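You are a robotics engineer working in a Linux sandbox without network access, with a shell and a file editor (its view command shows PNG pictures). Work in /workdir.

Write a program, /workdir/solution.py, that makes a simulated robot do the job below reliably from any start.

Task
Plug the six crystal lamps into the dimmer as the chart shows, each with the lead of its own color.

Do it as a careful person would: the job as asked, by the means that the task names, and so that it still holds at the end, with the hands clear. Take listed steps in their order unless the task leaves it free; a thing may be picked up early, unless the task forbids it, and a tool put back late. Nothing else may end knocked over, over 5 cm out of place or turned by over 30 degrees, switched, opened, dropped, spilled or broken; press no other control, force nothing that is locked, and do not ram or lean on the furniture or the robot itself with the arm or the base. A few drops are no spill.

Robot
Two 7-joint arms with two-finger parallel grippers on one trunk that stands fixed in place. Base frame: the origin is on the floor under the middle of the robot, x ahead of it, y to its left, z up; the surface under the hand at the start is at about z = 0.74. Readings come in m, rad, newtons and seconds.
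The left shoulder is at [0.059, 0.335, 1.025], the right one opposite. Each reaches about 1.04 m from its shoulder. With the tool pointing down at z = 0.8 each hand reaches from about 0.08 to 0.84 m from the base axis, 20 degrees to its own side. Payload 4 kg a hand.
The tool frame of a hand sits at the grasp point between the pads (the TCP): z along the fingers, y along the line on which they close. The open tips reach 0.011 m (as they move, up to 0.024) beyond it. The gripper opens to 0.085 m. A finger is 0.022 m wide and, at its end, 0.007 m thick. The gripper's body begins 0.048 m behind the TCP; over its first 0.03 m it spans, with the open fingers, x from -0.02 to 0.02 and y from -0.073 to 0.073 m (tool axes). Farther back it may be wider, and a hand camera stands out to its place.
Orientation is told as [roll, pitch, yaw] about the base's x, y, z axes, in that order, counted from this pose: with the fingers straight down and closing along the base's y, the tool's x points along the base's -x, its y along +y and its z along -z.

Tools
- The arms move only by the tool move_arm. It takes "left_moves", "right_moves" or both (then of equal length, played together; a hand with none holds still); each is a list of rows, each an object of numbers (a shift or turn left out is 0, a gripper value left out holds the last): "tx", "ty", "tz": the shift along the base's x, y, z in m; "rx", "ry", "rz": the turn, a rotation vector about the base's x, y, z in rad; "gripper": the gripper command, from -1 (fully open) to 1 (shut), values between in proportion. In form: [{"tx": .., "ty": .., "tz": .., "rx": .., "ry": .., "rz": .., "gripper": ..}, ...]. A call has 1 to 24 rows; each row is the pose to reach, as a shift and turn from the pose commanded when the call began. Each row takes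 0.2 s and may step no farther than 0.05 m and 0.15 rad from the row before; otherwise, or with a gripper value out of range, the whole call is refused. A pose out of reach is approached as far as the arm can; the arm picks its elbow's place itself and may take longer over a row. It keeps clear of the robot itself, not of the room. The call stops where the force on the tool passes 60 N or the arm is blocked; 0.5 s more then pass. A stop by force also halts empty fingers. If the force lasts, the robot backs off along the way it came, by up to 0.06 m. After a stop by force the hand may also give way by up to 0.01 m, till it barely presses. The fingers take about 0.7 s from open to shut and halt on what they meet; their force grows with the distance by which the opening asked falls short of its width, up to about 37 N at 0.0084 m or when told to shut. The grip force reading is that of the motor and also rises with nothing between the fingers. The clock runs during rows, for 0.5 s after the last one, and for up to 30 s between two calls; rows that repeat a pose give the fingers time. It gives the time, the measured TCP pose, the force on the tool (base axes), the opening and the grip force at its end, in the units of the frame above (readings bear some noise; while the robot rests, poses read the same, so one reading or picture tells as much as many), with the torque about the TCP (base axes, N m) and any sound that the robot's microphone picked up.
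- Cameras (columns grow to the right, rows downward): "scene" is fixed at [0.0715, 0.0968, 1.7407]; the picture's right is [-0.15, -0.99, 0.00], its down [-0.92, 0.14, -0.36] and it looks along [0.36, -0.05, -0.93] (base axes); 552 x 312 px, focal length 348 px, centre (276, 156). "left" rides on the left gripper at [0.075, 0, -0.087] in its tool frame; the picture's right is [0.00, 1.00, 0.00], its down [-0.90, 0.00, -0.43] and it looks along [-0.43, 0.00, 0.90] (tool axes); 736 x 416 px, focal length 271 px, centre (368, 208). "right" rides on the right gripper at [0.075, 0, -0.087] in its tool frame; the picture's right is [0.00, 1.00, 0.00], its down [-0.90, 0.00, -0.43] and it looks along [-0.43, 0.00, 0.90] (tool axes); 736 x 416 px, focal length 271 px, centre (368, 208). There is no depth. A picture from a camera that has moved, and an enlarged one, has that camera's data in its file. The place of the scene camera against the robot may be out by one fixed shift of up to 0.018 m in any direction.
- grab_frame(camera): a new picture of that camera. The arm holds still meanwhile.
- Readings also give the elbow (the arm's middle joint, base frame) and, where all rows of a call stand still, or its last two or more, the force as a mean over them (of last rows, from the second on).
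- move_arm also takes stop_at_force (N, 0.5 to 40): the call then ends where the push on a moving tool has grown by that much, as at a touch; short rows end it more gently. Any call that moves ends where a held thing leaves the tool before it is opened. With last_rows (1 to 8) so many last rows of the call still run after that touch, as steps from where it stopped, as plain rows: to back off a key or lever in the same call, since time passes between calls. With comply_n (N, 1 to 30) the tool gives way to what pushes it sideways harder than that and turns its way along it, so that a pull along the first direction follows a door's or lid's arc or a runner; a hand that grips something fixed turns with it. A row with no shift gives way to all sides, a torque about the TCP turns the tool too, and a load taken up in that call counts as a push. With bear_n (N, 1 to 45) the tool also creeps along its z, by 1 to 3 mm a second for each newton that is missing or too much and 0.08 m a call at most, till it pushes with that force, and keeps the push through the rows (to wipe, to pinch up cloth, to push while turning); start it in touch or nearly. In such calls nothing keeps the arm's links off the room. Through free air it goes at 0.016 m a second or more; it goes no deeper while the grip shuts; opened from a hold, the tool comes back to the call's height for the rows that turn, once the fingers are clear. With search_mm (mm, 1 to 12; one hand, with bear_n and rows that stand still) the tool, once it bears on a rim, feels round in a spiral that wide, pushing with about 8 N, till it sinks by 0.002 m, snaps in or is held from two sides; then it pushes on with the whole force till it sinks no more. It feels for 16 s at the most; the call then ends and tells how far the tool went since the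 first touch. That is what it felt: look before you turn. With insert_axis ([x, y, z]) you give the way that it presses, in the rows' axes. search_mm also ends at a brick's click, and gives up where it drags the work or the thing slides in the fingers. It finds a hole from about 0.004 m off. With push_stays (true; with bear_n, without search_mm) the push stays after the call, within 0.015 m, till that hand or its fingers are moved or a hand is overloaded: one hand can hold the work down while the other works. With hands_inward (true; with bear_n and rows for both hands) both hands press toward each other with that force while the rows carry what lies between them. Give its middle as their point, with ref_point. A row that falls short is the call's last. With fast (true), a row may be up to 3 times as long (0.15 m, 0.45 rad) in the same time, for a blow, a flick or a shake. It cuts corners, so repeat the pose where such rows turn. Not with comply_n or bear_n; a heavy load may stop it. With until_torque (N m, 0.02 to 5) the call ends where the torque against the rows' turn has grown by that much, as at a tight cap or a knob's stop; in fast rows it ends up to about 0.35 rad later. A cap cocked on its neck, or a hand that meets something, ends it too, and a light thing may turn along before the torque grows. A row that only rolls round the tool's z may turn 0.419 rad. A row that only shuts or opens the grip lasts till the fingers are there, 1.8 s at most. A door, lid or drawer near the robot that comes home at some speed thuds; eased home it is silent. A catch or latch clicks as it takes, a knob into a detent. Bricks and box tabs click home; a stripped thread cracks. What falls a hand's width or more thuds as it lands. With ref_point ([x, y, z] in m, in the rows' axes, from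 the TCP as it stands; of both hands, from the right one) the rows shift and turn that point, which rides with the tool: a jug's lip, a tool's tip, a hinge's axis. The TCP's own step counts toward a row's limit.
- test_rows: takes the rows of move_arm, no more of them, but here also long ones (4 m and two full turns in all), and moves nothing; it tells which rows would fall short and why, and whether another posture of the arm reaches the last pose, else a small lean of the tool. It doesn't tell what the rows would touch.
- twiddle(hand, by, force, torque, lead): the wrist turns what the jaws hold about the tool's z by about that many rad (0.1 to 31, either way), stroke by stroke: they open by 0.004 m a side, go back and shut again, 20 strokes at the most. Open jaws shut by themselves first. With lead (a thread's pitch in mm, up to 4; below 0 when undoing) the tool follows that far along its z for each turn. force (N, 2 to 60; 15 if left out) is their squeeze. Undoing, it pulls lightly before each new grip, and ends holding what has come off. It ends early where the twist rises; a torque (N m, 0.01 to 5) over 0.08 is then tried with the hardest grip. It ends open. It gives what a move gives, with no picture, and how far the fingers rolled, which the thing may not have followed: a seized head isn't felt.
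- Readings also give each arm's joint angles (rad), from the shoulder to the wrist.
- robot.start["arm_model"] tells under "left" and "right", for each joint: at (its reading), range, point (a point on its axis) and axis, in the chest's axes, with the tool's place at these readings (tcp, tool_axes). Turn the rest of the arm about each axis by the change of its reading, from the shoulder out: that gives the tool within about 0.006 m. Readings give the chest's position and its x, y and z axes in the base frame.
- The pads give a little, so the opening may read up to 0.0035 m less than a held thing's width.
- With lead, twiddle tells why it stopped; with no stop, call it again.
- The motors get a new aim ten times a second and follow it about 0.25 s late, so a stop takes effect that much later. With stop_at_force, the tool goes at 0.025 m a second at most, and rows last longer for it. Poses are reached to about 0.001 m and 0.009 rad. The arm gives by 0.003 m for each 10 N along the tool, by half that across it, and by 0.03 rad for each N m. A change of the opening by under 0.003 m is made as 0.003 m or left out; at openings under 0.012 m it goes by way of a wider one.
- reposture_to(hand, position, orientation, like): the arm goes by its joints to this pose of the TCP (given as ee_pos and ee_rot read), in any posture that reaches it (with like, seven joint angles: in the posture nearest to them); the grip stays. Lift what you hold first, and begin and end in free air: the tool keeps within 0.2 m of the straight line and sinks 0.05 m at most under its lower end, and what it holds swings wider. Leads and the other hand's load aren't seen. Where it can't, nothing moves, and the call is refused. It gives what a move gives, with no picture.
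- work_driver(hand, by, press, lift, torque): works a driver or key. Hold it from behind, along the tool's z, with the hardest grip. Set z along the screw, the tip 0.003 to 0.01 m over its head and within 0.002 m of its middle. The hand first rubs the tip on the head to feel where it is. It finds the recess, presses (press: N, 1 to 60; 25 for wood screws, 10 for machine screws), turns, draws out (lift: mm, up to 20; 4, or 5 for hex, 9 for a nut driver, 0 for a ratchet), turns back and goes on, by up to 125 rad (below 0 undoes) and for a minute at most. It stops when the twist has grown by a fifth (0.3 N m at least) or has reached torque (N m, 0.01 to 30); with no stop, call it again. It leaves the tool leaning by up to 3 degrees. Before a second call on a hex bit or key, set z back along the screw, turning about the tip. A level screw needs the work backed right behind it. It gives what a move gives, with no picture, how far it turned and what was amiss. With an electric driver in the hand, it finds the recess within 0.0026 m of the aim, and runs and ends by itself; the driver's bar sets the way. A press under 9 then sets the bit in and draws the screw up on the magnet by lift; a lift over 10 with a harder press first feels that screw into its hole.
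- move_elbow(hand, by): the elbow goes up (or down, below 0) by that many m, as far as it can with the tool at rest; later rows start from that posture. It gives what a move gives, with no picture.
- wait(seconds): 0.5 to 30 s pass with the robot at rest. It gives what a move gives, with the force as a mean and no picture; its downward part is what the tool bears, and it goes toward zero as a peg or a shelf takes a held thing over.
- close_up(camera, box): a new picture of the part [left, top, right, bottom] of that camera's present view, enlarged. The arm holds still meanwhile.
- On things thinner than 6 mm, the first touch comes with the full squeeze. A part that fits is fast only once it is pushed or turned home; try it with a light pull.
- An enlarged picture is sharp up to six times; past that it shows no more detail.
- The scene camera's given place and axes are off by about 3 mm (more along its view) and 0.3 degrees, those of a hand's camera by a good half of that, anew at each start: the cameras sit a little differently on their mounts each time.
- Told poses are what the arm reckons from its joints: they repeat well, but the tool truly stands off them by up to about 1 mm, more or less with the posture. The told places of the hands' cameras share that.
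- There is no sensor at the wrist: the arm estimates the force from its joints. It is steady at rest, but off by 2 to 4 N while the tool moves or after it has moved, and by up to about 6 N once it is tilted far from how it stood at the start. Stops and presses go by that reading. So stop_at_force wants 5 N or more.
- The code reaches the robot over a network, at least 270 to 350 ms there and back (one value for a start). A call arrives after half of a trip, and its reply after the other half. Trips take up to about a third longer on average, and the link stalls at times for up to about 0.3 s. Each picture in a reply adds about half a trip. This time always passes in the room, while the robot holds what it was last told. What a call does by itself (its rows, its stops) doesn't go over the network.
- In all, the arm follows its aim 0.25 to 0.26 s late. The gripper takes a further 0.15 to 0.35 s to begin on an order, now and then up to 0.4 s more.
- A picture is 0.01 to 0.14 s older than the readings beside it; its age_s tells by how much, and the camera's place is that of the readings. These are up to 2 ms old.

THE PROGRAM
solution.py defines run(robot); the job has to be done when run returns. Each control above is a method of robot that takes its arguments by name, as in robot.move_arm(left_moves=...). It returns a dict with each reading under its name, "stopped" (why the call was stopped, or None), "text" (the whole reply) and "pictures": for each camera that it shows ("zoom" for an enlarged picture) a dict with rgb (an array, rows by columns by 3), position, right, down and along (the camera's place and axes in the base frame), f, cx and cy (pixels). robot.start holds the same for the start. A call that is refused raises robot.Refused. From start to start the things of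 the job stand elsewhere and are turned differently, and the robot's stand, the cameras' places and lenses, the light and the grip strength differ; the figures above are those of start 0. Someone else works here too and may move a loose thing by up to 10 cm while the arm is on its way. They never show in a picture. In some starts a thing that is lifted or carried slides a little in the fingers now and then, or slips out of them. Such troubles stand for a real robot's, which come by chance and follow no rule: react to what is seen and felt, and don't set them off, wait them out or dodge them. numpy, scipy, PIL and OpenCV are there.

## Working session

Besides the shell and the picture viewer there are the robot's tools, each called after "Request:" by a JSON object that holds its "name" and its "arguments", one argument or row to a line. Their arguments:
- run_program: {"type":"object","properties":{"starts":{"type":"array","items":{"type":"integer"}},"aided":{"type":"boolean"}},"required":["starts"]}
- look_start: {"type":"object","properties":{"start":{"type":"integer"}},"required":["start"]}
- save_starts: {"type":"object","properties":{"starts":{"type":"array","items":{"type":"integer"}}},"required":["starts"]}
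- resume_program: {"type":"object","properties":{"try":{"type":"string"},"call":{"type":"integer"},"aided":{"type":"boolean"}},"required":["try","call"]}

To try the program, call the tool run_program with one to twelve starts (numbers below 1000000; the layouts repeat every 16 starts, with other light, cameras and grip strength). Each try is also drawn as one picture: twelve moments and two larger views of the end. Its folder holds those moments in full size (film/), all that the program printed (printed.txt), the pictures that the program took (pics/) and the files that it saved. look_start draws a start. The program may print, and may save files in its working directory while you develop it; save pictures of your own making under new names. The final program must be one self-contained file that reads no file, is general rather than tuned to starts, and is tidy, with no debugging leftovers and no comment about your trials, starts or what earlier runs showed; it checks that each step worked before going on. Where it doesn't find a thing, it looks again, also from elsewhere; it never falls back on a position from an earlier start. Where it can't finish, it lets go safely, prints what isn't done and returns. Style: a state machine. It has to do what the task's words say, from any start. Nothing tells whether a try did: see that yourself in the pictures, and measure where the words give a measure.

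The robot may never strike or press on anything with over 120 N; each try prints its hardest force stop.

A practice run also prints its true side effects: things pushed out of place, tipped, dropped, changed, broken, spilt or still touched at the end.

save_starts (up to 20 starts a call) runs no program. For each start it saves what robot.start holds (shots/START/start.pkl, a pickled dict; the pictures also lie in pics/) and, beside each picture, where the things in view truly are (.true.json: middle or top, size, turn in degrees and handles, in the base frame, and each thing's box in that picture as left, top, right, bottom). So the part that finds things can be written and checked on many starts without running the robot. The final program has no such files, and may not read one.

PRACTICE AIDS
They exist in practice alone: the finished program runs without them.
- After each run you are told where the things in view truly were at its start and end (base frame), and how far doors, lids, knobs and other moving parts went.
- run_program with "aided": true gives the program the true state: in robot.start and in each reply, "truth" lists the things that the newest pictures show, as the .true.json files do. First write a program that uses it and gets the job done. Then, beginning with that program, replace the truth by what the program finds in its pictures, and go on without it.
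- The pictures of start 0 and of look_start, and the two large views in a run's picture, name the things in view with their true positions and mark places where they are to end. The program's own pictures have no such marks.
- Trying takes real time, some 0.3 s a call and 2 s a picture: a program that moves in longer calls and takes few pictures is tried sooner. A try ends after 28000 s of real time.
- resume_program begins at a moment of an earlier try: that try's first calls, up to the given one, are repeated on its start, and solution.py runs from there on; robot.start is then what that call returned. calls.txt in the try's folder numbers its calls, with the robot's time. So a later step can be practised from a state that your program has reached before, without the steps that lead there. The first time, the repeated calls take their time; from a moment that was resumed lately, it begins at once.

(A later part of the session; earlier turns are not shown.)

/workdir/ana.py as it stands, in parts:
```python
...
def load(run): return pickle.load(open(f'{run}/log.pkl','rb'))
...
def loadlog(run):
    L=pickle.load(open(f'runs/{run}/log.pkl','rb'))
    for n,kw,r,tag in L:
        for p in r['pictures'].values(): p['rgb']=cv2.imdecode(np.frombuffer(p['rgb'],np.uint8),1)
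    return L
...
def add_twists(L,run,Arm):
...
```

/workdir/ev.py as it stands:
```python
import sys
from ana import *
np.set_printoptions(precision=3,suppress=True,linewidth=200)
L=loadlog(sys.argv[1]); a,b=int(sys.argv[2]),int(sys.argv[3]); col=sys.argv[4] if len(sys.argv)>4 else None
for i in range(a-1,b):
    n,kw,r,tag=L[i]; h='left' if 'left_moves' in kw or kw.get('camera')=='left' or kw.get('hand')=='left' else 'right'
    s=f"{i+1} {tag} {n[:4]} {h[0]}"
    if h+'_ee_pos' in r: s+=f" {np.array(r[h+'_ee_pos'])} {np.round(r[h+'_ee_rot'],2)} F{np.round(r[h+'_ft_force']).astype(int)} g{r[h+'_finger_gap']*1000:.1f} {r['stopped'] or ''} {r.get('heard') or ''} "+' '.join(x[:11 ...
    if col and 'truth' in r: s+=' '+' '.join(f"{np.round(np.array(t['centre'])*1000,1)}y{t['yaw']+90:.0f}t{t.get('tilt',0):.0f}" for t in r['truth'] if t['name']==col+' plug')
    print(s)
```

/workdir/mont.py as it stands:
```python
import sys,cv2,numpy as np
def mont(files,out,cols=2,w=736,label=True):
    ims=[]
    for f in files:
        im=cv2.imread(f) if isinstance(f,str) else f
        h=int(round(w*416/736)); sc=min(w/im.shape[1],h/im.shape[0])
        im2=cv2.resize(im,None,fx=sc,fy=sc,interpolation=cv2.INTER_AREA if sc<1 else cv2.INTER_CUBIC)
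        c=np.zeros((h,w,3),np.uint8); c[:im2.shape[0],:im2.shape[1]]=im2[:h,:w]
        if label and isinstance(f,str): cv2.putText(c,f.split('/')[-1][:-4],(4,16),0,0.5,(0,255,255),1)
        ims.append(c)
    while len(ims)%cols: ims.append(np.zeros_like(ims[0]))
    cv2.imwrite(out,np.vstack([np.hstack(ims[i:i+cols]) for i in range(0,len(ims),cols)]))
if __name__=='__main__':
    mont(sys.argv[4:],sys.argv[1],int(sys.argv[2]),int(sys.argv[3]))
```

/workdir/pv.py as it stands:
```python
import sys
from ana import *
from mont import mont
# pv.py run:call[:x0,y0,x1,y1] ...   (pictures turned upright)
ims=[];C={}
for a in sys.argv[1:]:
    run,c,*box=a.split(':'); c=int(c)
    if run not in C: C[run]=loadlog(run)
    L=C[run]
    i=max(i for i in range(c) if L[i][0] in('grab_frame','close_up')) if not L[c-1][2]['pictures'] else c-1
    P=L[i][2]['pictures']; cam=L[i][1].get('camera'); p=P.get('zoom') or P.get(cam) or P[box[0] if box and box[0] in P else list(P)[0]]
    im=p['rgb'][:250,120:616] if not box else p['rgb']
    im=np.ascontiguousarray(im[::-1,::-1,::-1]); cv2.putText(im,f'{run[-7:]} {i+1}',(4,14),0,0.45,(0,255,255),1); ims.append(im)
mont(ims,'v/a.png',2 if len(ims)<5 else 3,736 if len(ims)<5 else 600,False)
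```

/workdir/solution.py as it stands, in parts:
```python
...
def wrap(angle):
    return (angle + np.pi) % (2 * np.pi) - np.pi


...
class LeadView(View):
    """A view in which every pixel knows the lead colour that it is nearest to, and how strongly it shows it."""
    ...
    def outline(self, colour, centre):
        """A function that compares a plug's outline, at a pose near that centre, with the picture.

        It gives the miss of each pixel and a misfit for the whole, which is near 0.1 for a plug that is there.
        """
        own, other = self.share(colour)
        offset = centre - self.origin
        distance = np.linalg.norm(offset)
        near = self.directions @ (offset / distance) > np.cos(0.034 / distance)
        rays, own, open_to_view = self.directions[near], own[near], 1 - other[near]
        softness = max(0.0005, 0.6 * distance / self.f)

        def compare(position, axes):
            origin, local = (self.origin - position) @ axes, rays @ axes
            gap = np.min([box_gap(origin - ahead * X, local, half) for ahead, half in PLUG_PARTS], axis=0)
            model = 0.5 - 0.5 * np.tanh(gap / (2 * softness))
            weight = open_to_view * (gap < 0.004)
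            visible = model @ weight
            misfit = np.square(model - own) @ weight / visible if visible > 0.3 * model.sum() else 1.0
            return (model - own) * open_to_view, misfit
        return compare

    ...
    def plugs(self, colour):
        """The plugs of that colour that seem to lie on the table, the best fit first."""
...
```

Request:
{"name": "run_program", "arguments": {
  "starts": [102,209,101,112,113,114,115,116,117,119],
  "aided": true
}}

```text
start 102: the program ran to its end; ended at 828 s after 447 calls; force stops 0; side effects: none; picture: runs/024_start102/film.png
truly, at the start (base frame, m): yellow lead middle [0.356, 0.232, 0.743]; yellow plug middle [0.431, 0.322, 0.746], turned -56.0 degrees; yellow plug middle [0.469, 0.266, 0.746], turned -58.0 degrees; purple lead middle [0.348, 0.16, 0.745]; purple plug middle [0.456, 0.209, 0.746], turned -82.0 degrees; purple plug middle [0.463, 0.142, 0.747], turned -80.0 degrees; pink lead middle [0.388, 0.081, 0.744]; pink plug middle [0.504, 0.062, 0.746], turned -117.0 degrees; pink plug middle [0.474, 0.001, 0.746], turned -117.0 degrees; green lead middle [0.382, -0.124, 0.743]; green plug middle [0.489, -0.173, 0.746], turned -98.0 degrees; green plug middle [0.499, -0.106, 0.746], turned -98.0 degrees; white lead middle [0.265, -0.119, 0.742]; white plug middle [0.357, -0.192, 0.746], turned -111.0 degrees; white plug middle [0.382, -0.129, 0.747], turned -111.0 degrees; blue lead middle [0.333, -0.443, 0.743]
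truly, at the end (base frame, m): yellow lead middle [0.449, 0.063, 0.758]; yellow plug middle [0.534, 0.205, 0.77], turned -90.0 degrees; yellow plug middle [0.534, -0.077, 0.77], turned -90.0 degrees; purple lead middle [0.463, 0.146, 0.752]; purple plug middle [0.534, 0.305, 0.77], turned -89.0 degrees; purple plug middle [0.534, 0.022, 0.77], turned -90.0 degrees; pink lead middle [0.45, -0.088, 0.757]; pink plug middle [0.534, -0.01, 0.77], turned -90.0 degrees; pink plug middle [0.534, -0.225, 0.77], turned -89.0 degrees; green lead middle [0.433, -0.004, 0.754]; green plug middle [0.533, -0.109, 0.769], turned -91.0 degrees; green plug middle [0.533, 0.105, 0.769], turned -89.0 degrees; white lead middle [0.449, -0.283, 0.754]; white plug middle [0.534, -0.425, 0.77], turned -91.0 degrees; white plug middle [0.534, -0.143, 0.77], turned -90.0 degrees; blue lead middle [0.449, -0.184, 0.754]

start 209: the program ran to its end; ended at 818 s after 420 calls; force stops 0; side effects: none; picture: runs/024_start209/film.png
truly, at the start (base frame, m): yellow lead middle [0.332, 0.317, 0.743]; yellow plug middle [0.45, 0.308, 0.746], turned -111.0 degrees; yellow plug middle [0.425, 0.244, 0.746], turned -111.0 degrees; purple lead middle [0.286, 0.19, 0.743]; purple plug middle [0.403, 0.178, 0.746], turned -112.0 degrees; purple plug middle [0.377, 0.115, 0.746], turned -112.0 degrees; pink lead middle [0.265, -0.059, 0.744]; pink plug middle [0.383, -0.057, 0.746], turned -105.0 degrees; pink plug middle [0.363, -0.127, 0.747], turned -107.0 degrees; green lead middle [0.333, -0.134, 0.743]; green plug middle [0.446, -0.18, 0.746], turned -96.0 degrees; green plug middle [0.443, -0.111, 0.746], turned -104.0 degrees; white lead middle [0.295, -0.285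, 0.743]; white plug middle [0.409, -0.315, 0.746], turned -88.0 degrees; white plug middle [0.407, -0.247, 0.746], turned -88.0 degrees; blue lead middle [0.302, -0.442, 0.743]
truly, at the end (base frame, m): yellow lead middle [0.399, 0.063, 0.755]; yellow plug middle [0.484, 0.205, 0.77], turned -90.0 degrees; yellow plug middle [0.484, -0.076, 0.77], turned -90.0 degrees; purple lead middle [0.4, 0.163, 0.753]; purple plug middle [0.484, 0.305, 0.77], turned -90.0 degrees; purple plug middle [0.483, 0.023, 0.769], turned -90.0 degrees; pink lead middle [0.393, -0.097, 0.754]; pink plug middle [0.484, -0.01, 0.77], turned -90.0 degrees; pink plug middle [0.484, -0.225, 0.77], turned -90.0 degrees; green lead middle [0.393, -0.028, 0.755]; green plug middle [0.484, -0.109, 0.77], turned -90.0 degrees; green plug middle [0.484, 0.105, 0.77], turned -90.0 degrees; white lead middle [0.4, -0.283, 0.753]; white plug middle [0.484, -0.425, 0.77], turned -91.0 degrees; white plug middle [0.484, -0.142, 0.77], turned -90.0 degrees; blue lead middle [0.399, -0.184, 0.756]

start 101: the program ran to its end; ended at 820 s after 428 calls; force stops 0; side effects: none; picture: runs/024_start101/film.png
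truly, at the start (base frame, m): yellow lead middle [0.393, 0.306, 0.743]; yellow plug middle [0.505, 0.343, 0.746], turned -89.0 degrees; yellow plug middle [0.507, 0.275, 0.746], turned -89.0 degrees; purple lead middle [0.318, 0.11, 0.744]; purple plug middle [0.404, 0.192, 0.746], turned -63.0 degrees; purple plug middle [0.434, 0.132, 0.746], turned -65.0 degrees; pink lead middle [0.321, 0.056, 0.744]; pink plug middle [0.439, 0.056, 0.746], turned -105.0 degrees; pink plug middle [0.419, -0.009, 0.746], turned -106.0 degrees; green lead middle [0.386, 0.001, 0.743]; green plug middle [0.494, -0.047, 0.746], turned -97.0 degrees; green plug middle [0.502, 0.02, 0.746], turned -97.0 degrees; white lead middle [0.36, -0.21, 0.743]; white plug middle [0.476, -0.192, 0.746], turned -65.0 degrees; white plug middle [0.447, -0.131, 0.746], turned -65.0 degrees; blue lead middle [0.339, -0.37, 0.743]
truly, at the end (base frame, m): yellow lead middle [0.449, 0.112, 0.755]; yellow plug middle [0.533, 0.255, 0.769], turned -89.0 degrees; yellow plug middle [0.534, -0.026, 0.77], turned -90.0 degrees; purple lead middle [0.451, 0.212, 0.752]; purple plug middle [0.534, 0.355, 0.77], turned -90.0 degrees; purple plug middle [0.534, 0.073, 0.77], turned -90.0 degrees; pink lead middle [0.433, -0.069, 0.754]; pink plug middle [0.533, 0.04, 0.77], turned -89.0 degrees; pink plug middle [0.534, -0.175, 0.77], turned -90.0 degrees; green lead middle [0.435, 0.049, 0.751]; green plug middle [0.534, -0.059, 0.769], turned -90.0 degrees; green plug middle [0.534, 0.155, 0.77], turned -90.0 degrees; white lead middle [0.458, -0.22, 0.755]; white plug middle [0.534, -0.375, 0.77], turned -90.0 degrees; white plug middle [0.534, -0.092, 0.77], turned -90.0 degrees; blue lead middle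 [0.451, -0.143, 0.756]

start 112: the program ran to its end; ended at 2171 s after 1412 calls; force stops 0; side effects: none; picture: runs/024_start112/film.png
truly, at the start (base frame, m): yellow lead middle [0.374, 0.312, 0.743]; yellow plug middle [0.468, 0.384, 0.746], turned -69.0 degrees; yellow plug middle [0.492, 0.32, 0.746], turned -69.0 degrees; purple lead middle [0.259, 0.116, 0.741]; purple plug middle [0.377, 0.118, 0.747], turned -106.0 degrees; purple plug middle [0.358, 0.052, 0.746], turned -106.0 degrees; pink lead middle [0.365, 0.099, 0.743]; pink plug middle [0.483, 0.097, 0.746], turned -107.0 degrees; pink plug middle [0.462, 0.032, 0.746], turned -108.0 degrees; green lead middle [0.37, -0.08, 0.743]; green plug middle [0.474, -0.135, 0.746], turned -101.0 degrees; green plug middle [0.488, -0.068, 0.746], turned -101.0 degrees; white lead middle [0.273, -0.199, 0.742]; white plug middle [0.391, -0.203, 0.746], turned -75.0 degrees; white plug middle [0.373, -0.138, 0.746], turned -75.0 degrees; blue lead middle [0.378, -0.352, 0.743]
truly, at the end (base frame, m): yellow lead middle [0.483, 0.11, 0.765]; yellow plug middle [0.534, 0.255, 0.77], turned -89.0 degrees; yellow plug middle [0.534, -0.026, 0.771], turned -90.0 degrees; purple lead middle [0.345, 0.05, 0.744]; purple plug middle [0.437, -0.014, 0.748], turned -135.0 degrees; purple plug middle [0.426, -0.027, 0.746], turned -119.0 degrees; pink lead middle [0.436, -0.061, 0.755]; pink plug middle [0.534, 0.04, 0.77], turned -90.0 degrees; pink plug middle [0.534, -0.175, 0.77], turned -90.0 degrees; green lead middle [0.433, 0.043, 0.757]; green plug middle [0.534, -0.059, 0.77], turned -90.0 degrees; green plug middle [0.533, 0.155, 0.77], turned -89.0 degrees; white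 lead middle [0.45, -0.232, 0.755]; white plug middle [0.534, -0.375, 0.771], turned -90.0 degrees; white plug middle [0.534, -0.092, 0.77], turned -90.0 degrees; blue lead middle [0.448, -0.134, 0.758]
Not done: the purple lead isn't in its lamp.
Not done: the purple lead isn't in its port.

start 113: the program ran to its end; ended at 800 s after 435 calls; force stops 0; side effects: none; picture: runs/024_start113/film.png
truly, at the start (base frame, m): yellow lead middle [0.332, 0.317, 0.743]; yellow plug middle [0.45, 0.308, 0.746], turned -111.0 degrees; yellow plug middle [0.425, 0.244, 0.746], turned -111.0 degrees; purple lead middle [0.286, 0.19, 0.743]; purple plug middle [0.403, 0.178, 0.746], turned -112.0 degrees; purple plug middle [0.377, 0.115, 0.746], turned -112.0 degrees; pink lead middle [0.265, -0.059, 0.744]; pink plug middle [0.383, -0.057, 0.746], turned -105.0 degrees; pink plug middle [0.363, -0.127, 0.747], turned -107.0 degrees; green lead middle [0.333, -0.134, 0.743]; green plug middle [0.446, -0.18, 0.746], turned -96.0 degrees; green plug middle [0.443, -0.111, 0.746], turned -104.0 degrees; white lead middle [0.295, -0.285, 0.743]; white plug middle [0.409, -0.315, 0.746], turned -88.0 degrees; white plug middle [0.407, -0.247, 0.746], turned -88.0 degrees; blue lead middle [0.302, -0.442, 0.743]
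truly, at the end (base frame, m): yellow lead middle [0.4, 0.072, 0.756]; yellow plug middle [0.483, 0.205, 0.769], turned -90.0 degrees; yellow plug middle [0.484, -0.076, 0.769], turned -90.0 degrees; purple lead middle [0.409, 0.151, 0.756]; purple plug middle [0.483, 0.305, 0.77], turned -89.0 degrees; purple plug middle [0.484, 0.023, 0.77], turned -90.0 degrees; pink lead middle [0.392, -0.097, 0.753]; pink plug middle [0.484, -0.01, 0.77], turned -90.0 degrees; pink plug middle [0.484, -0.225, 0.77], turned -90.0 degrees; green lead middle [0.393, -0.028, 0.755]; green plug middle [0.484, -0.109, 0.77], turned -90.0 degrees; green plug middle [0.484, 0.105, 0.77], turned -90.0 degrees; white lead middle [0.4, -0.284, 0.753]; white plug middle [0.484, -0.425, 0.77], turned -90.0 degrees; white plug middle [0.484, -0.142, 0.77], turned -89.0 degrees; blue lead middle [0.398, -0.184, 0.757]

start 114: the program ran to its end; ended at 861 s after 460 calls; force stops 0; side effects: none; picture: runs/024_start114/film.png
truly, at the start (base frame, m): yellow lead middle [0.357, 0.316, 0.743]; yellow plug middle [0.468, 0.276, 0.746], turned -126.0 degrees; yellow plug middle [0.428, 0.221, 0.746], turned -126.0 degrees; purple lead middle [0.363, 0.054, 0.744]; purple plug middle [0.445, 0.139, 0.746], turned -61.0 degrees; purple plug middle [0.478, 0.079, 0.746], turned -61.0 degrees; pink lead middle [0.331, -0.016, 0.743]; pink plug middle [0.437, 0.035, 0.746], turned -82.0 degrees; pink plug middle [0.448, -0.032, 0.746], turned -81.0 degrees; green lead middle [0.327, -0.151, 0.743]; green plug middle [0.445, -0.148, 0.746], turned -72.0 degrees; green plug middle [0.424, -0.084, 0.746], turned -72.0 degrees; white lead middle [0.315, -0.218,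 0.744]; white plug middle [0.428, -0.252, 0.746], turned -92.0 degrees; white plug middle [0.429, -0.185, 0.746], turned -89.0 degrees; blue lead middle [0.293, -0.377, 0.743]
truly, at the end (base frame, m): yellow lead middle [0.449, 0.064, 0.754]; yellow plug middle [0.533, 0.205, 0.77], turned -89.0 degrees; yellow plug middle [0.534, -0.076, 0.77], turned -90.0 degrees; purple lead middle [0.466, 0.142, 0.757]; purple plug middle [0.533, 0.305, 0.77], turned -89.0 degrees; purple plug middle [0.534, 0.023, 0.77], turned -90.0 degrees; pink lead middle [0.445, -0.093, 0.753]; pink plug middle [0.533, -0.01, 0.769], turned -91.0 degrees; pink plug middle [0.534, -0.225, 0.769], turned -90.0 degrees; green lead middle [0.434, -0.005, 0.753]; green plug middle [0.534, -0.109, 0.769], turned -90.0 degrees; green plug middle [0.534, 0.105, 0.77], turned -90.0 degrees; white lead middle [0.45, -0.284, 0.752]; white plug middle [0.534, -0.425, 0.769], turned -90.0 degrees; white plug middle [0.534, -0.142, 0.77], turned -90.0 degrees; blue lead middle [0.449, -0.184, 0.756]

start 115: the program ran to its end; ended at 796 s after 434 calls; force stops 0; side effects: none; picture: runs/024_start115/film.png
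truly, at the start (base frame, m): yellow lead middle [0.292, 0.396, 0.743]; yellow plug middle [0.41, 0.4, 0.746], turned -105.0 degrees; yellow plug middle [0.393, 0.334, 0.746], turned -105.0 degrees; purple lead middle [0.262, 0.262, 0.743]; purple plug middle [0.378, 0.284, 0.746], turned -96.0 degrees; purple plug middle [0.371, 0.216, 0.746], turned -96.0 degrees; pink lead middle [0.333, 0.175, 0.743]; pink plug middle [0.451, 0.179, 0.746], turned -105.0 degrees; pink plug middle [0.433, 0.113, 0.746], turned -105.0 degrees; green lead middle [0.288, -0.042, 0.743]; green plug middle [0.4, -0.078, 0.746], turned -91.0 degrees; green plug middle [0.401, -0.01, 0.746], turned -91.0 degrees; white lead middle [0.301, -0.119, 0.743]; white plug middle [0.401, -0.168, 0.746], turned -103.0 degrees; white plug middle [0.422, -0.112, 0.746], turned -91.0 degrees; blue lead middle [0.313, -0.225, 0.743]
truly, at the end (base frame, m): yellow lead middle [0.399, 0.163, 0.757]; yellow plug middle [0.484, 0.305, 0.77], turned -90.0 degrees; yellow plug middle [0.484, 0.024, 0.769], turned -90.0 degrees; purple lead middle [0.4, 0.263, 0.754]; purple plug middle [0.484, 0.123, 0.77], turned -90.0 degrees; pink lead middle [0.384, -0.014, 0.753]; pink plug middle [0.484, 0.09, 0.77], turned -90.0 degrees; pink plug middle [0.484, -0.125, 0.77], turned -90.0 degrees; green lead middle [0.384, 0.096, 0.751]; green plug middle [0.484, -0.009, 0.77], turned -90.0 degrees; green plug middle [0.484, 0.205, 0.77], turned -90.0 degrees; white lead middle [0.4, -0.185, 0.753]; white plug middle [0.484, -0.325, 0.769], turned -90.0 degrees; white plug middle [0.484, -0.042, 0.77], turned -90.0 degrees; blue lead middle [0.399, -0.086, 0.754]; blue plug middle [0.484, -0.225, 0.769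], turned -90.0 degrees

start 116: the program ran to its end; ended at 821 s after 423 calls; force stops 0; side effects: none; picture: runs/024_start116/film.png
truly, at the start (base frame, m): yellow lead middle [0.285, 0.327, 0.743]; yellow plug middle [0.403, 0.335, 0.746], turned -103.0 degrees; yellow plug middle [0.388, 0.268, 0.746], turned -103.0 degrees; purple lead middle [0.374, 0.209, 0.743]; purple plug middle [0.48, 0.26, 0.746], turned -81.0 degrees; purple plug middle [0.491, 0.193, 0.746], turned -81.0 degrees; pink lead middle [0.39, -0.002, 0.743]; pink plug middle [0.468, 0.086, 0.746], turned -58.0 degrees; pink plug middle [0.504, 0.029, 0.746], turned -58.0 degrees; green lead middle [0.365, -0.13, 0.743]; green plug middle [0.481, -0.113, 0.746], turned -65.0 degrees; green plug middle [0.453, -0.052, 0.746], turned -65.0 degrees; white lead middle [0.361, -0.187, 0.744]; white plug middle [0.476, -0.22, 0.746], turned -87.0 degrees; white plug middle [0.473, -0.151, 0.747], turned -89.0 degrees; blue lead middle [0.333, -0.329, 0.743]
truly, at the end (base frame, m): yellow lead middle [0.449, 0.114, 0.757]; yellow plug middle [0.534, 0.255, 0.77], turned -90.0 degrees; yellow plug middle [0.534, -0.026, 0.77], turned -91.0 degrees; purple lead middle [0.45, 0.213, 0.753]; purple plug middle [0.534, 0.355, 0.77], turned -89.0 degrees; purple plug middle [0.534, 0.073, 0.77], turned -90.0 degrees; pink lead middle [0.434, -0.068, 0.753]; pink plug middle [0.534, 0.039, 0.77], turned -90.0 degrees; pink plug middle [0.534, -0.175, 0.77], turned -90.0 degrees; green lead middle [0.434, 0.046, 0.752]; green plug middle [0.534, -0.059, 0.77], turned -90.0 degrees; green plug middle [0.534, 0.155, 0.77], turned -90.0 degrees; white lead middle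 [0.453, -0.224, 0.755]; white plug middle [0.534, -0.375, 0.77], turned -91.0 degrees; white plug middle [0.534, -0.092, 0.77], turned -90.0 degrees; blue lead middle [0.458, -0.156, 0.76]

start 117: the program ran to its end; ended at 868 s after 444 calls; force stops 0; side effects: none; picture: runs/024_start117/film.png
truly, at the start (base frame, m): yellow lead middle [0.393, 0.306, 0.743]; yellow plug middle [0.505, 0.343, 0.746], turned -89.0 degrees; yellow plug middle [0.507, 0.275, 0.746], turned -89.0 degrees; purple lead middle [0.318, 0.11, 0.744]; purple plug middle [0.404, 0.192, 0.746], turned -63.0 degrees; purple plug middle [0.434, 0.132, 0.746], turned -65.0 degrees; pink lead middle [0.321, 0.056, 0.744]; pink plug middle [0.439, 0.056, 0.746], turned -105.0 degrees; pink plug middle [0.419, -0.009, 0.746], turned -106.0 degrees; green lead middle [0.386, 0.001, 0.743]; green plug middle [0.494, -0.047, 0.746], turned -97.0 degrees; green plug middle [0.502, 0.02, 0.746], turned -97.0 degrees; white lead middle [0.36, -0.21, 0.743]; white plug middle [0.476, -0.192, 0.746], turned -65.0 degrees; white plug middle [0.447, -0.131, 0.746], turned -65.0 degrees; blue lead middle [0.339, -0.37, 0.743]
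truly, at the end (base frame, m): yellow lead middle [0.449, 0.114, 0.755]; yellow plug middle [0.533, 0.255, 0.77], turned -89.0 degrees; yellow plug middle [0.534, -0.026, 0.77], turned -90.0 degrees; purple lead middle [0.45, 0.213, 0.752]; purple plug middle [0.533, 0.355, 0.77], turned -89.0 degrees; purple plug middle [0.533, 0.073, 0.769], turned -90.0 degrees; pink lead middle [0.434, -0.067, 0.754]; pink plug middle [0.534, 0.04, 0.77], turned -90.0 degrees; pink plug middle [0.534, -0.175, 0.77], turned -90.0 degrees; green lead middle [0.434, 0.05, 0.752]; green plug middle [0.534, -0.059, 0.77], turned -90.0 degrees; green plug middle [0.534, 0.155, 0.77], turned -90.0 degrees; white lead middle [0.454, -0.225, 0.754]; white plug middle [0.534, -0.374, 0.77], turned -91.0 degrees; white plug middle [0.534, -0.092, 0.77], turned -90.0 degrees; blue lead middle [0.459, -0.156, 0.759]

start 119: the program ran to its end; ended at 879 s after 464 calls; force stops 0; side effects: none; picture: runs/024_start119/film.png
truly, at the start (base frame, m): yellow lead middle [0.296, 0.265, 0.743]; yellow plug middle [0.395, 0.33, 0.746], turned -74.0 degrees; yellow plug middle [0.414, 0.265, 0.746], turned -74.0 degrees; purple lead middle [0.278, 0.142, 0.743]; purple plug middle [0.387, 0.185, 0.746], turned -84.0 degrees; purple plug middle [0.393, 0.119, 0.746], turned -89.0 degrees; pink lead middle [0.343, 0.118, 0.743]; pink plug middle [0.46, 0.123, 0.746], turned -104.0 degrees; pink plug middle [0.443, 0.057, 0.746], turned -103.0 degrees; green lead middle [0.349, -0.028, 0.743]; green plug middle [0.458, -0.073, 0.746], turned -96.0 degrees; green plug middle [0.465, -0.005, 0.746], turned -96.0 degrees; white lead middle [0.294, -0.212, 0.743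]; white plug middle [0.411, -0.226, 0.746], turned -80.0 degrees; white plug middle [0.399, -0.159, 0.746], turned -80.0 degrees; blue lead middle [0.373, -0.314, 0.743]
truly, at the end (base frame, m): yellow lead middle [0.449, 0.113, 0.756]; yellow plug middle [0.534, 0.255, 0.77], turned -89.0 degrees; yellow plug middle [0.534, -0.026, 0.77], turned -90.0 degrees; purple lead middle [0.45, 0.213, 0.752]; purple plug middle [0.534, 0.355, 0.77], turned -90.0 degrees; purple plug middle [0.534, 0.073, 0.77], turned -90.0 degrees; pink lead middle [0.434, -0.064, 0.752]; pink plug middle [0.533, 0.039, 0.769], turned -89.0 degrees; pink plug middle [0.534, -0.175, 0.77], turned -90.0 degrees; green lead middle [0.435, 0.043, 0.752]; green plug middle [0.534, -0.059, 0.77], turned -90.0 degrees; green plug middle [0.534, 0.155, 0.77], turned -90.0 degrees; white lead middle [0.449, -0.234, 0.753]; white plug middle [0.534, -0.375, 0.77], turned -90.0 degrees; white plug middle [0.534, -0.093, 0.77], turned -88.0 degrees; blue lead middle [0.449, -0.134, 0.756]
```

```bash
cd /workdir; python3 tr.py 024_start112 | cut -c1-130 | head -42;  python3 tr.py 024_start10 024_start2 024_start11[3-9] | grep -v 'TOW@[0-9]*$' | grep -v '^==' | cut -c1-200
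```

```text
== runs/024_start112 calls 1412 t 2171 done 10 F 0.5467 mid -0.009
132 purple-p L (-0.125,-0.006) y-0.2 m0.35 ap1 y-0.2 m0.35 LOST
206 purple-p L (-0.111,-0.012) y-0.8 m0.10 ap4 y-1.0 m0.21 LOST
267 white-l R (-0.125,-0.195) y-0.9 m0.11 ap1 y-0.9 m0.11 TOW@275
304 purple-p R (-0.142,-0.115) y1.6 m0.29 ap1 y1.6 m0.29 LOST
 SEARCH@318 ap4 y-0.1 m0.28 LOST
 SEARCH@360
check@382 
398 purple-l L (-0.111,-0.012) y-0.9 m0.09 ap4 y-1.0 m0.23 LOST
416 purple-l L (-0.120,-0.021) y-2.9 m0.35 ap4 y-0.1 m0.29 LOST
436 purple-l L (-0.142,-0.115) y1.6 m0.31 ap1 y1.6 m0.31 LOST
 SEARCH@450
check@472 
488 purple-p L (-0.111,-0.012) y-0.9 m0.10 ap4 y-1.0 m0.22 LOST
 SEARCH@510 ap4 y-0.1 m0.29 LOST
 SEARCH@552
check@574 
590 purple-l L (-0.111,-0.012) y-0.9 m0.10 ap4 y-1.0 m0.21 LOST
608 purple-p R (-0.142,-0.115) y1.6 m0.31 ap1 y1.6 m0.31 LOST
 SEARCH@622 ap4 y-0.1 m0.29 LOST
 SEARCH@664
check@686 
702 purple-l L (-0.111,-0.012) y-0.9 m0.10 ap4 y-1.0 m0.22 LOST
720 purple-p R (-0.142,-0.115) y1.6 m0.38 ap1 y1.6 m0.38 LOST
 SEARCH@734 ap4 y-0.1 m0.28 LOST
 SEARCH@776
check@798 
814 purple-l L (-0.111,-0.012) y-0.9 m0.10 ap4 y-1.0 m0.22 LOST
832 purple-p R (-0.141,-0.115) y1.6 m0.31 ap1 y1.6 m0.31 LOST
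841 purple-p L (-0.162,-0.004) y-0.5 m0.40 ap4 y-1.0 m0.22 LOST
 SEARCH@866 ap4 y-0.1 m0.28 LOST
 SEARCH@908
check@930 
946 purple-l L (-0.111,-0.012) y-0.9 m0.09 ap4 y-1.0 m0.21 LOST
964 purple-p R (-0.142,-0.114) y1.6 m0.33 ap1 y1.6 m0.33 LOST
973 purple-p R (-0.047,-0.270) y-0.5 m0.40 ap1 y-0.5 m0.40 LOST
983 purple-p L (-0.165,-0.001) y-0.4 m0.40 ap4 y-0.1 m0.28 LOST
 SEARCH@1008 ap4 y-0.1 m0.29 LOST
 SEARCH@1050
check@1072 
1088 purple-p L (-0.112,-0.012) y-0.9 m0.10 ap4 y-1.0 m0.22 LOST
 SEARCH@1110 ap4 y-0.1 m0.28 LOST
check@319  firm: 0.6 0.7 1.0 0.7 0.7 1.0 -8.1 2.3! 0.7 0.8 0.6 0.7 0.7
check@339  firm: 0.3 0.6 0.4 0.6 0.7 0.5 0.5 -0.4 0.8 0.6 0.4 0.8
check@311  firm: 1.3 1.3 1.3 1.3 1.2 1.2 1.0 1.2 1.2 1.2 -7.8 1.8! 1.4
check@327  firm: 2.0 1.4 1.3 1.1 1.0 0.9 0.8 0.8 1.1 1.1 0.8 1.0
check@352  firm: -0.0 -0.1 0.2 0.1 -0.7 -0.0 0.2 0.1 0.1 0.1 0.3 0.1
check@326  firm: -0.4 -0.2 0.1 0.3 -0.1 0.1 -0.0 -0.0 0.2 -0.0 -0.4 -0.1
275 white-l R (-0.069,-0.218) y-0.2 m0.08 ap1 y-0.2 m0.07 g@283 12.9 ERR[carry@289: the right arm was stopped] RECOVER@289
check@313  firm: 0.3 0.6 0.4 -9.7 1.8~! -0.0 -0.0 -0.2 -0.2 -0.4 -0.1 -0.1 0.2
276 white-l R (-0.069,-0.190) y0.1 m0.10 ap1 y0.1 m0.09 g@284 13.2 ERR[carry@290: the right arm was stopped] RECOVER@290
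check@336  firm: 0.4 0.5 0.8 0.8 0.9 0.6 0.9 0.9 0.9 0.7 0.6 1.0
check@354  firm: 0.1 0.2 0.2 0.2 0.2 0.5 -9.1 -6.2! 3.1! 0.5 0.7 1.2 0.8 1.1
```

```bash
cd /workdir && python3 ev.py 024_start112 208 224 purple | cut -c1-170; python3 tr.py -v 024_start112 | cut -c1-50 | sed -n 3,9p; python3 pv.py 024_start112:140 024_start112:214 024_start112:217 024_start112:220 024_start112:404 024_start112:407 024_start112:410 024_start112:413 024_start112:43:x
```

```text
208 look move r [ 0.528 -0.093  0.88 ] [-0.   -0.1  -0.01] F[0 1 1] g22.8    [437. -15. 748.]y-45t84 [426. -27. 746.]y-29t90
209 look move r [ 0.467 -0.299  1.04 ] [0.01 0.19 0.  ] F[-1  2  0] g22.8    [437. -15. 748.]y-45t84 [426. -27. 746.]y-29t90
210 look grab r [437. -15. 748.]y-45t84 [426. -27. 746.]y-29t90
211 approach move l [ 0.439 -0.016  0.901] [ 0.01 -0.1  -0.42] F[0 1 0] g23.2    [437. -15. 748.]y-45t84 [426. -27. 746.]y-29t90
212 approach move l [ 0.439 -0.016  0.9  ] [ 0.   -0.1  -0.84] F[0 0 0] g22.8    [437. -15. 748.]y-45t84 [426. -27. 746.]y-29t90
213 approach move l [ 0.441 -0.015  0.84 ] [ 0.   -0.1  -0.84] F[-2  1 -1] g22.8    [437. -15. 748.]y-45t84 [426. -27. 746.]y-29t90
214 approach grab l [437. -15. 748.]y-45t84 [426. -27. 746.]y-29t90
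215 approach move l [ 0.44  -0.021  0.9  ] [-0.   -0.11 -0.48] F[-1 -1 -1] g22.8    [437. -15. 748.]y-45t84 [426. -27. 746.]y-29t90
216 approach move l [ 0.44  -0.021  0.901] [ 0.   -0.09 -0.1 ] F[-1  0  0] g23.2    [437. -15. 748.]y-45t84 [426. -27. 746.]y-29t90
217 approach move l [ 0.443 -0.021  0.839] [ 0.  -0.1 -0.1] F[-1  1  0] g22.8    [437. -15. 748.]y-45t84 [426. -27. 746.]y-29t90
218 approach grab l [437. -15. 748.]y-45t84 [426. -27. 746.]y-29t90
219 approach move l [ 0.44  -0.021  0.9  ] [-0.   -0.11 -0.55] F[-1  0  0] g23.2    [437. -15. 748.]y-45t84 [426. -27. 746.]y-29t90
220 approach move l [ 0.439 -0.021  0.9  ] [ 0.01 -0.1  -0.97] F[ 1  0 -1] g22.8    [437. -15. 748.]y-45t84 [426. -27. 746.]y-29t90
221 approach move l [ 0.44  -0.022  0.839] [ 0.   -0.1  -0.98] F[0 0 0] g23.2    [437. -15. 748.]y-45t84 [426. -27. 746.]y-29t90
222 approach grab l [437. -15. 748.]y-45t84 [426. -27. 746.]y-29t90
223 approach move l [ 0.441 -0.021  0.9  ] [ 0.   -0.1  -0.53] F[-1  0 -1] g22.8    [437. -15. 748.]y-45t84 [426. -27. 746.]y-29t90
224 approach move l [ 0.441 -0.021  0.899] [ 0.  -0.1 -0.1] F[-1 -1  0] g22.8    [437. -15. 748.]y-45t84 [426. -27. 746.]y-29t90
42 green-l L (-0.059,-0.067) y-0.2 m0.09 ap1 y-0.2
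65 pink-l R (-0.084,0.032) y-0.3 m0.07 ap1 y-0.3 m
88 yellow-l L (-0.078,0.383) y0.4 m0.09 ap1 y0.4 m
109 pink-p L (-0.059,0.104) y0.4 m0.07 ap1 y0.4 m0
132 purple-p L (-0.125,-0.006) y-0.2 m0.35 ap1 y-0
140 yellow-p L (-0.053,0.318) y0.7 m0.09 ap1 y0.7 
162 green-p R (-0.077,-0.107) y-0.9 m0.10 ap1 y-0.
```

View /workdir/v/a.png

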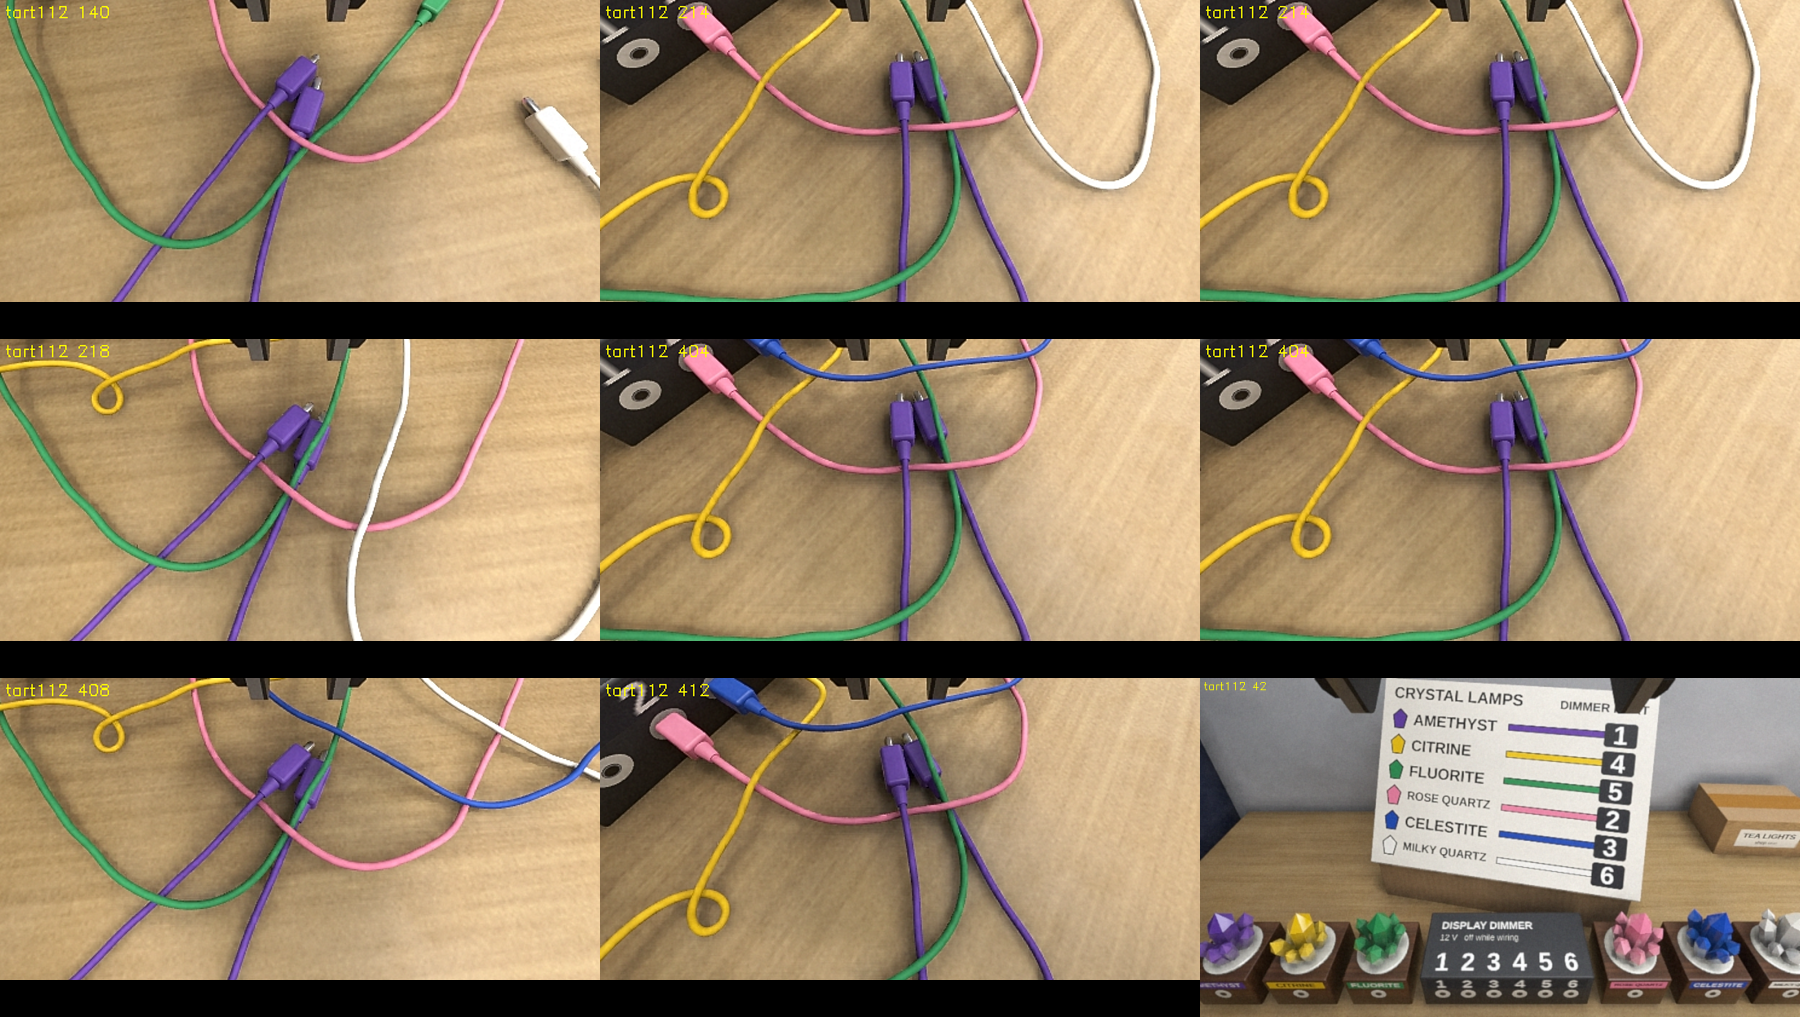

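```bash
cd /workdir && cat > t_moved.py <<'E'
import sys,glob,pickle,numpy as np
for a in sys.argv[1:]:
  for run in sorted(glob.glob(f'runs/{a}*')):
    try: L=pickle.load(open(f'{run}/log.pkl','rb'))
    except Exception: continue
    prev=None
    for i,(n,kw,r,tag) in enumerate(L):
        if 'truth' not in r: continue
        cur={t['name']:np.array(t['centre']) for t in r['truth'] if 'plug' not in t['name']}
        if prev and tag in('approach','find_row','measure_row','read_plan','check'):
            for k in cur:
                if k in prev and np.linalg.norm(cur[k]-prev[k])>0.012: print(run[5:],i+1,tag,k,np.round((cur[k]-prev[k])*1000))
        prev=cur
E
python3 t_moved.py 017_ 018_ 019_ 020_ 024_ | head -20
cat > t_fit.py <<'E'
import sys,glob,pickle,types,importlib.util
from ana import *
from multiprocessing import Pool
def mod(p):
    s=importlib.util.spec_from_file_location('m',p); m=importlib.util.module_from_spec(s); s.loader.exec_module(m); return m
N=mod('/workdir/solution.py')
def collect(run):
    L=loadlog(run); add_twists(L,run,N.Arm); T=pickle.load(open(f'runs/{run}/trace.pkl','rb')); out=[]
    for t in T:
        if t['state']=='approach' and t['n0']<700:
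            for i in range(t['n0'],t['n1']):
                if L[i][0]=='grab_frame':
                    r=L[i][2]; h=t['hand']; tr=[(np.array(u['centre']),np.radians(u['yaw']+90)) for u in r['truth'] if u['name']==t['end'][0]+' plug' and u['centre'][2]<0.756]
                    if tr: out.append((run,i+1,r['pictures'][h],t['mounts'][h],t['F'],t['end'][0],tr,np.array(t['plug'][2])))
    return out
if __name__=='__main__':
    runs=[r[5:] for a in sys.argv[1:] for r in sorted(glob.glob(f'runs/{a}*'))]
    A=sum(Pool(6).map(collect,runs),[]); pickle.dump(A,open('/tmp/close.pkl','wb')); print(len(A))
E
python3 t_fit.py 019_ 020_ 024_; nproc
```

```text
434
2
```

```bash
cd /workdir && cat > t_fit2.py <<'E'
import sys,pickle,numpy as np
from t_fit import mod
from multiprocessing import Pool
N=mod('/workdir/solution.py')
A=pickle.load(open('/tmp/close.pkl','rb'))
P0=N.PLUG_PARTS
def one(k):
    run,i,pic,err,F,col,tr,exp=A[k]; v=N.LeadView(pic,err,F); out=[]
    for parts in (P0,(P0[0],P0[1],(-0.033,np.array([0.011,0.0018,0.0018])))):
        N.PLUG_PARTS=parts; ps=v.plugs(col)
        if not ps: out.append(None); continue
        p=min(ps,key=lambda p:np.linalg.norm(p.centre-exp)+0.1*p.misfit); c,y=min(tr,key=lambda t:np.linalg.norm(t[0]-p.centre))
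        out.append((round(float(np.linalg.norm((c-p.centre)[:2])*1000),1),round(float(np.degrees(N.wrap(y-p.yaw)))),round(float(p.misfit),2)))
    return out
if __name__=='__main__':
    ks=[k for k in range(len(A)) if not(A[k][0].endswith('112') and A[k][1]>420)]
    R=Pool(2).map(one,ks)
    for j in(0,1):
        K=np.array([r[j] for r in R if r[j]]); print(len(K),np.percentile(abs(K),[50,90,97],axis=0).T.round(2).tolist())
    for k,r in zip(ks,R):
        if any(x is None or x[0]>4.5 or abs(x[1])>5 for x in r): print(A[k][0][4:],A[k][1],A[k][5],r)
E
sed -i 's/0.034 \/ distance/0.046 \/ distance/' solution.py; time python3 t_fit2.py
```

```text
Still running in the background as job /tmp/bash_jobs.1000/2ef91d0ecdb3 (pid 6440).
```

```bash
cd /workdir && top -bn1 | head -12; cat /tmp/bash_jobs.1000/2ef91d0ecdb3/stdout /tmp/bash_jobs.1000/2ef91d0ecdb3/stderr | tail
```

```text
top - 04:25:20 up  6:20,  0 users,  load average: 4.49, 4.11, 2.40
Tasks: 84 total, 3 running, 81 sleep, 0 d-sleep, 0 stopped, 0 zombie
%Cpu(s): 97.6 us,  2.4 sy,  0.0 ni,  0.0 id,  0.0 wa,  0.0 hi,  0.0 si,  0.0 st 
MiB Mem :   3984.7 total,   3110.1 free,    850.1 used,    262.9 buff/cache     
MiB Swap:      0.0 total,      0.0 free,      0.0 used.   3134.7 avail Mem 

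  PID USER      PR  NI    VIRT    RES    SHR S  %CPU  %MEM     TIME+ COMMAND
 6447 agent     20   0 1036188 501820  22564 R  99.2  12.3   9:44.69 python3.13
 6448 agent     20   0 1036188 501824  22568 R  99.2  12.3   9:37.74 python3.13
    1 root      10 -10   65888  13508   9976 S   0.0   0.3   1:37.19 process_a+
    2 root      20   0       0      0      0 S   0.0   0.0   0:00.00 kthreadd
    3 root      20   0       0      0      0 S   0.0   0.0   0:00.00 pool_work+
```

```bash
kill -- -$(cat /tmp/bash_jobs.1000/2ef91d0ecdb3/pid); cd /workdir && export OMP_NUM_THREADS=1 OPENBLAS_NUM_THREADS=1 && time timeout 560 python3 t_fit2.py
```

```text
410 [[1.0, 1.81, 5.98], [0.0, 1.0, 17.0], [0.09, 0.13, 0.24]]
410 [[1.0, 1.9, 5.84], [0.0, 2.0, 37.57], [0.06, 0.14, 0.31]]
start0 343 purple [(5.1, -31, 0.37), (5.3, -31, 0.37)]
start10 366 purple [(5.4, -1, 0.13), (5.4, -1, 0.12)]
start100 92 green [(1.1, -173, 0.21), (0.8, -173, 0.21)]
start100 94 green [(0.8, 1, 0.18), (1.0, -172, 0.27)]
start101 338 green [(1.1, 1, 0.18), (1.8, -8, 0.35)]
start102 346 purple [(210.1, 17, 0.19), (210.1, 18, 0.18)]
start102 354 purple [(211.3, 18, 0.19), (211.4, 19, 0.19)]
start102 362 purple [(211.3, 18, 0.17), (211.4, 19, 0.16)]
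start102 370 purple [(211.4, 18, 0.18), (211.3, 19, 0.18)]
start102 378 purple [(210.4, 17, 0.18), (210.4, 18, 0.17)]
start102 418 purple [(211.6, 18, 0.18), (211.5, 19, 0.18)]
start102 426 purple [(210.3, 17, 0.17), (210.2, 18, 0.16)]
start112 140 purple [None, None]
start112 214 purple [(6.3, -39, 0.28), (6.2, -40, 0.32)]
start112 218 purple [(2.7, 11, 0.25), (1.4, 4, 0.17)]
start112 222 purple [(6.2, -39, 0.28), (6.0, -41, 0.32)]
start112 226 purple [(2.8, 10, 0.24), (2.0, -152, 0.34)]
start112 313 purple [None, None]
start112 344 purple [(4.3, 14, 0.3), (3.0, -153, 0.33)]
start112 348 purple [(7.2, -39, 0.29), (7.1, -40, 0.32)]
start112 352 purple [(3.9, 12, 0.26), (2.8, -155, 0.33)]
start112 356 purple [(7.4, -39, 0.28), (7.3, -40, 0.32)]
start112 404 purple [(7.0, -39, 0.28), (6.8, -41, 0.32)]
start112 408 purple [(3.8, 12, 0.26), (2.6, -154, 0.33)]
start112 412 purple [(7.2, -39, 0.28), (7.1, -40, 0.32)]
start112 416 purple [(3.6, 11, 0.25), (2.4, -154, 0.33)]
real	4m41.147s
user	9m0.601s
sys	0m9.645s
```

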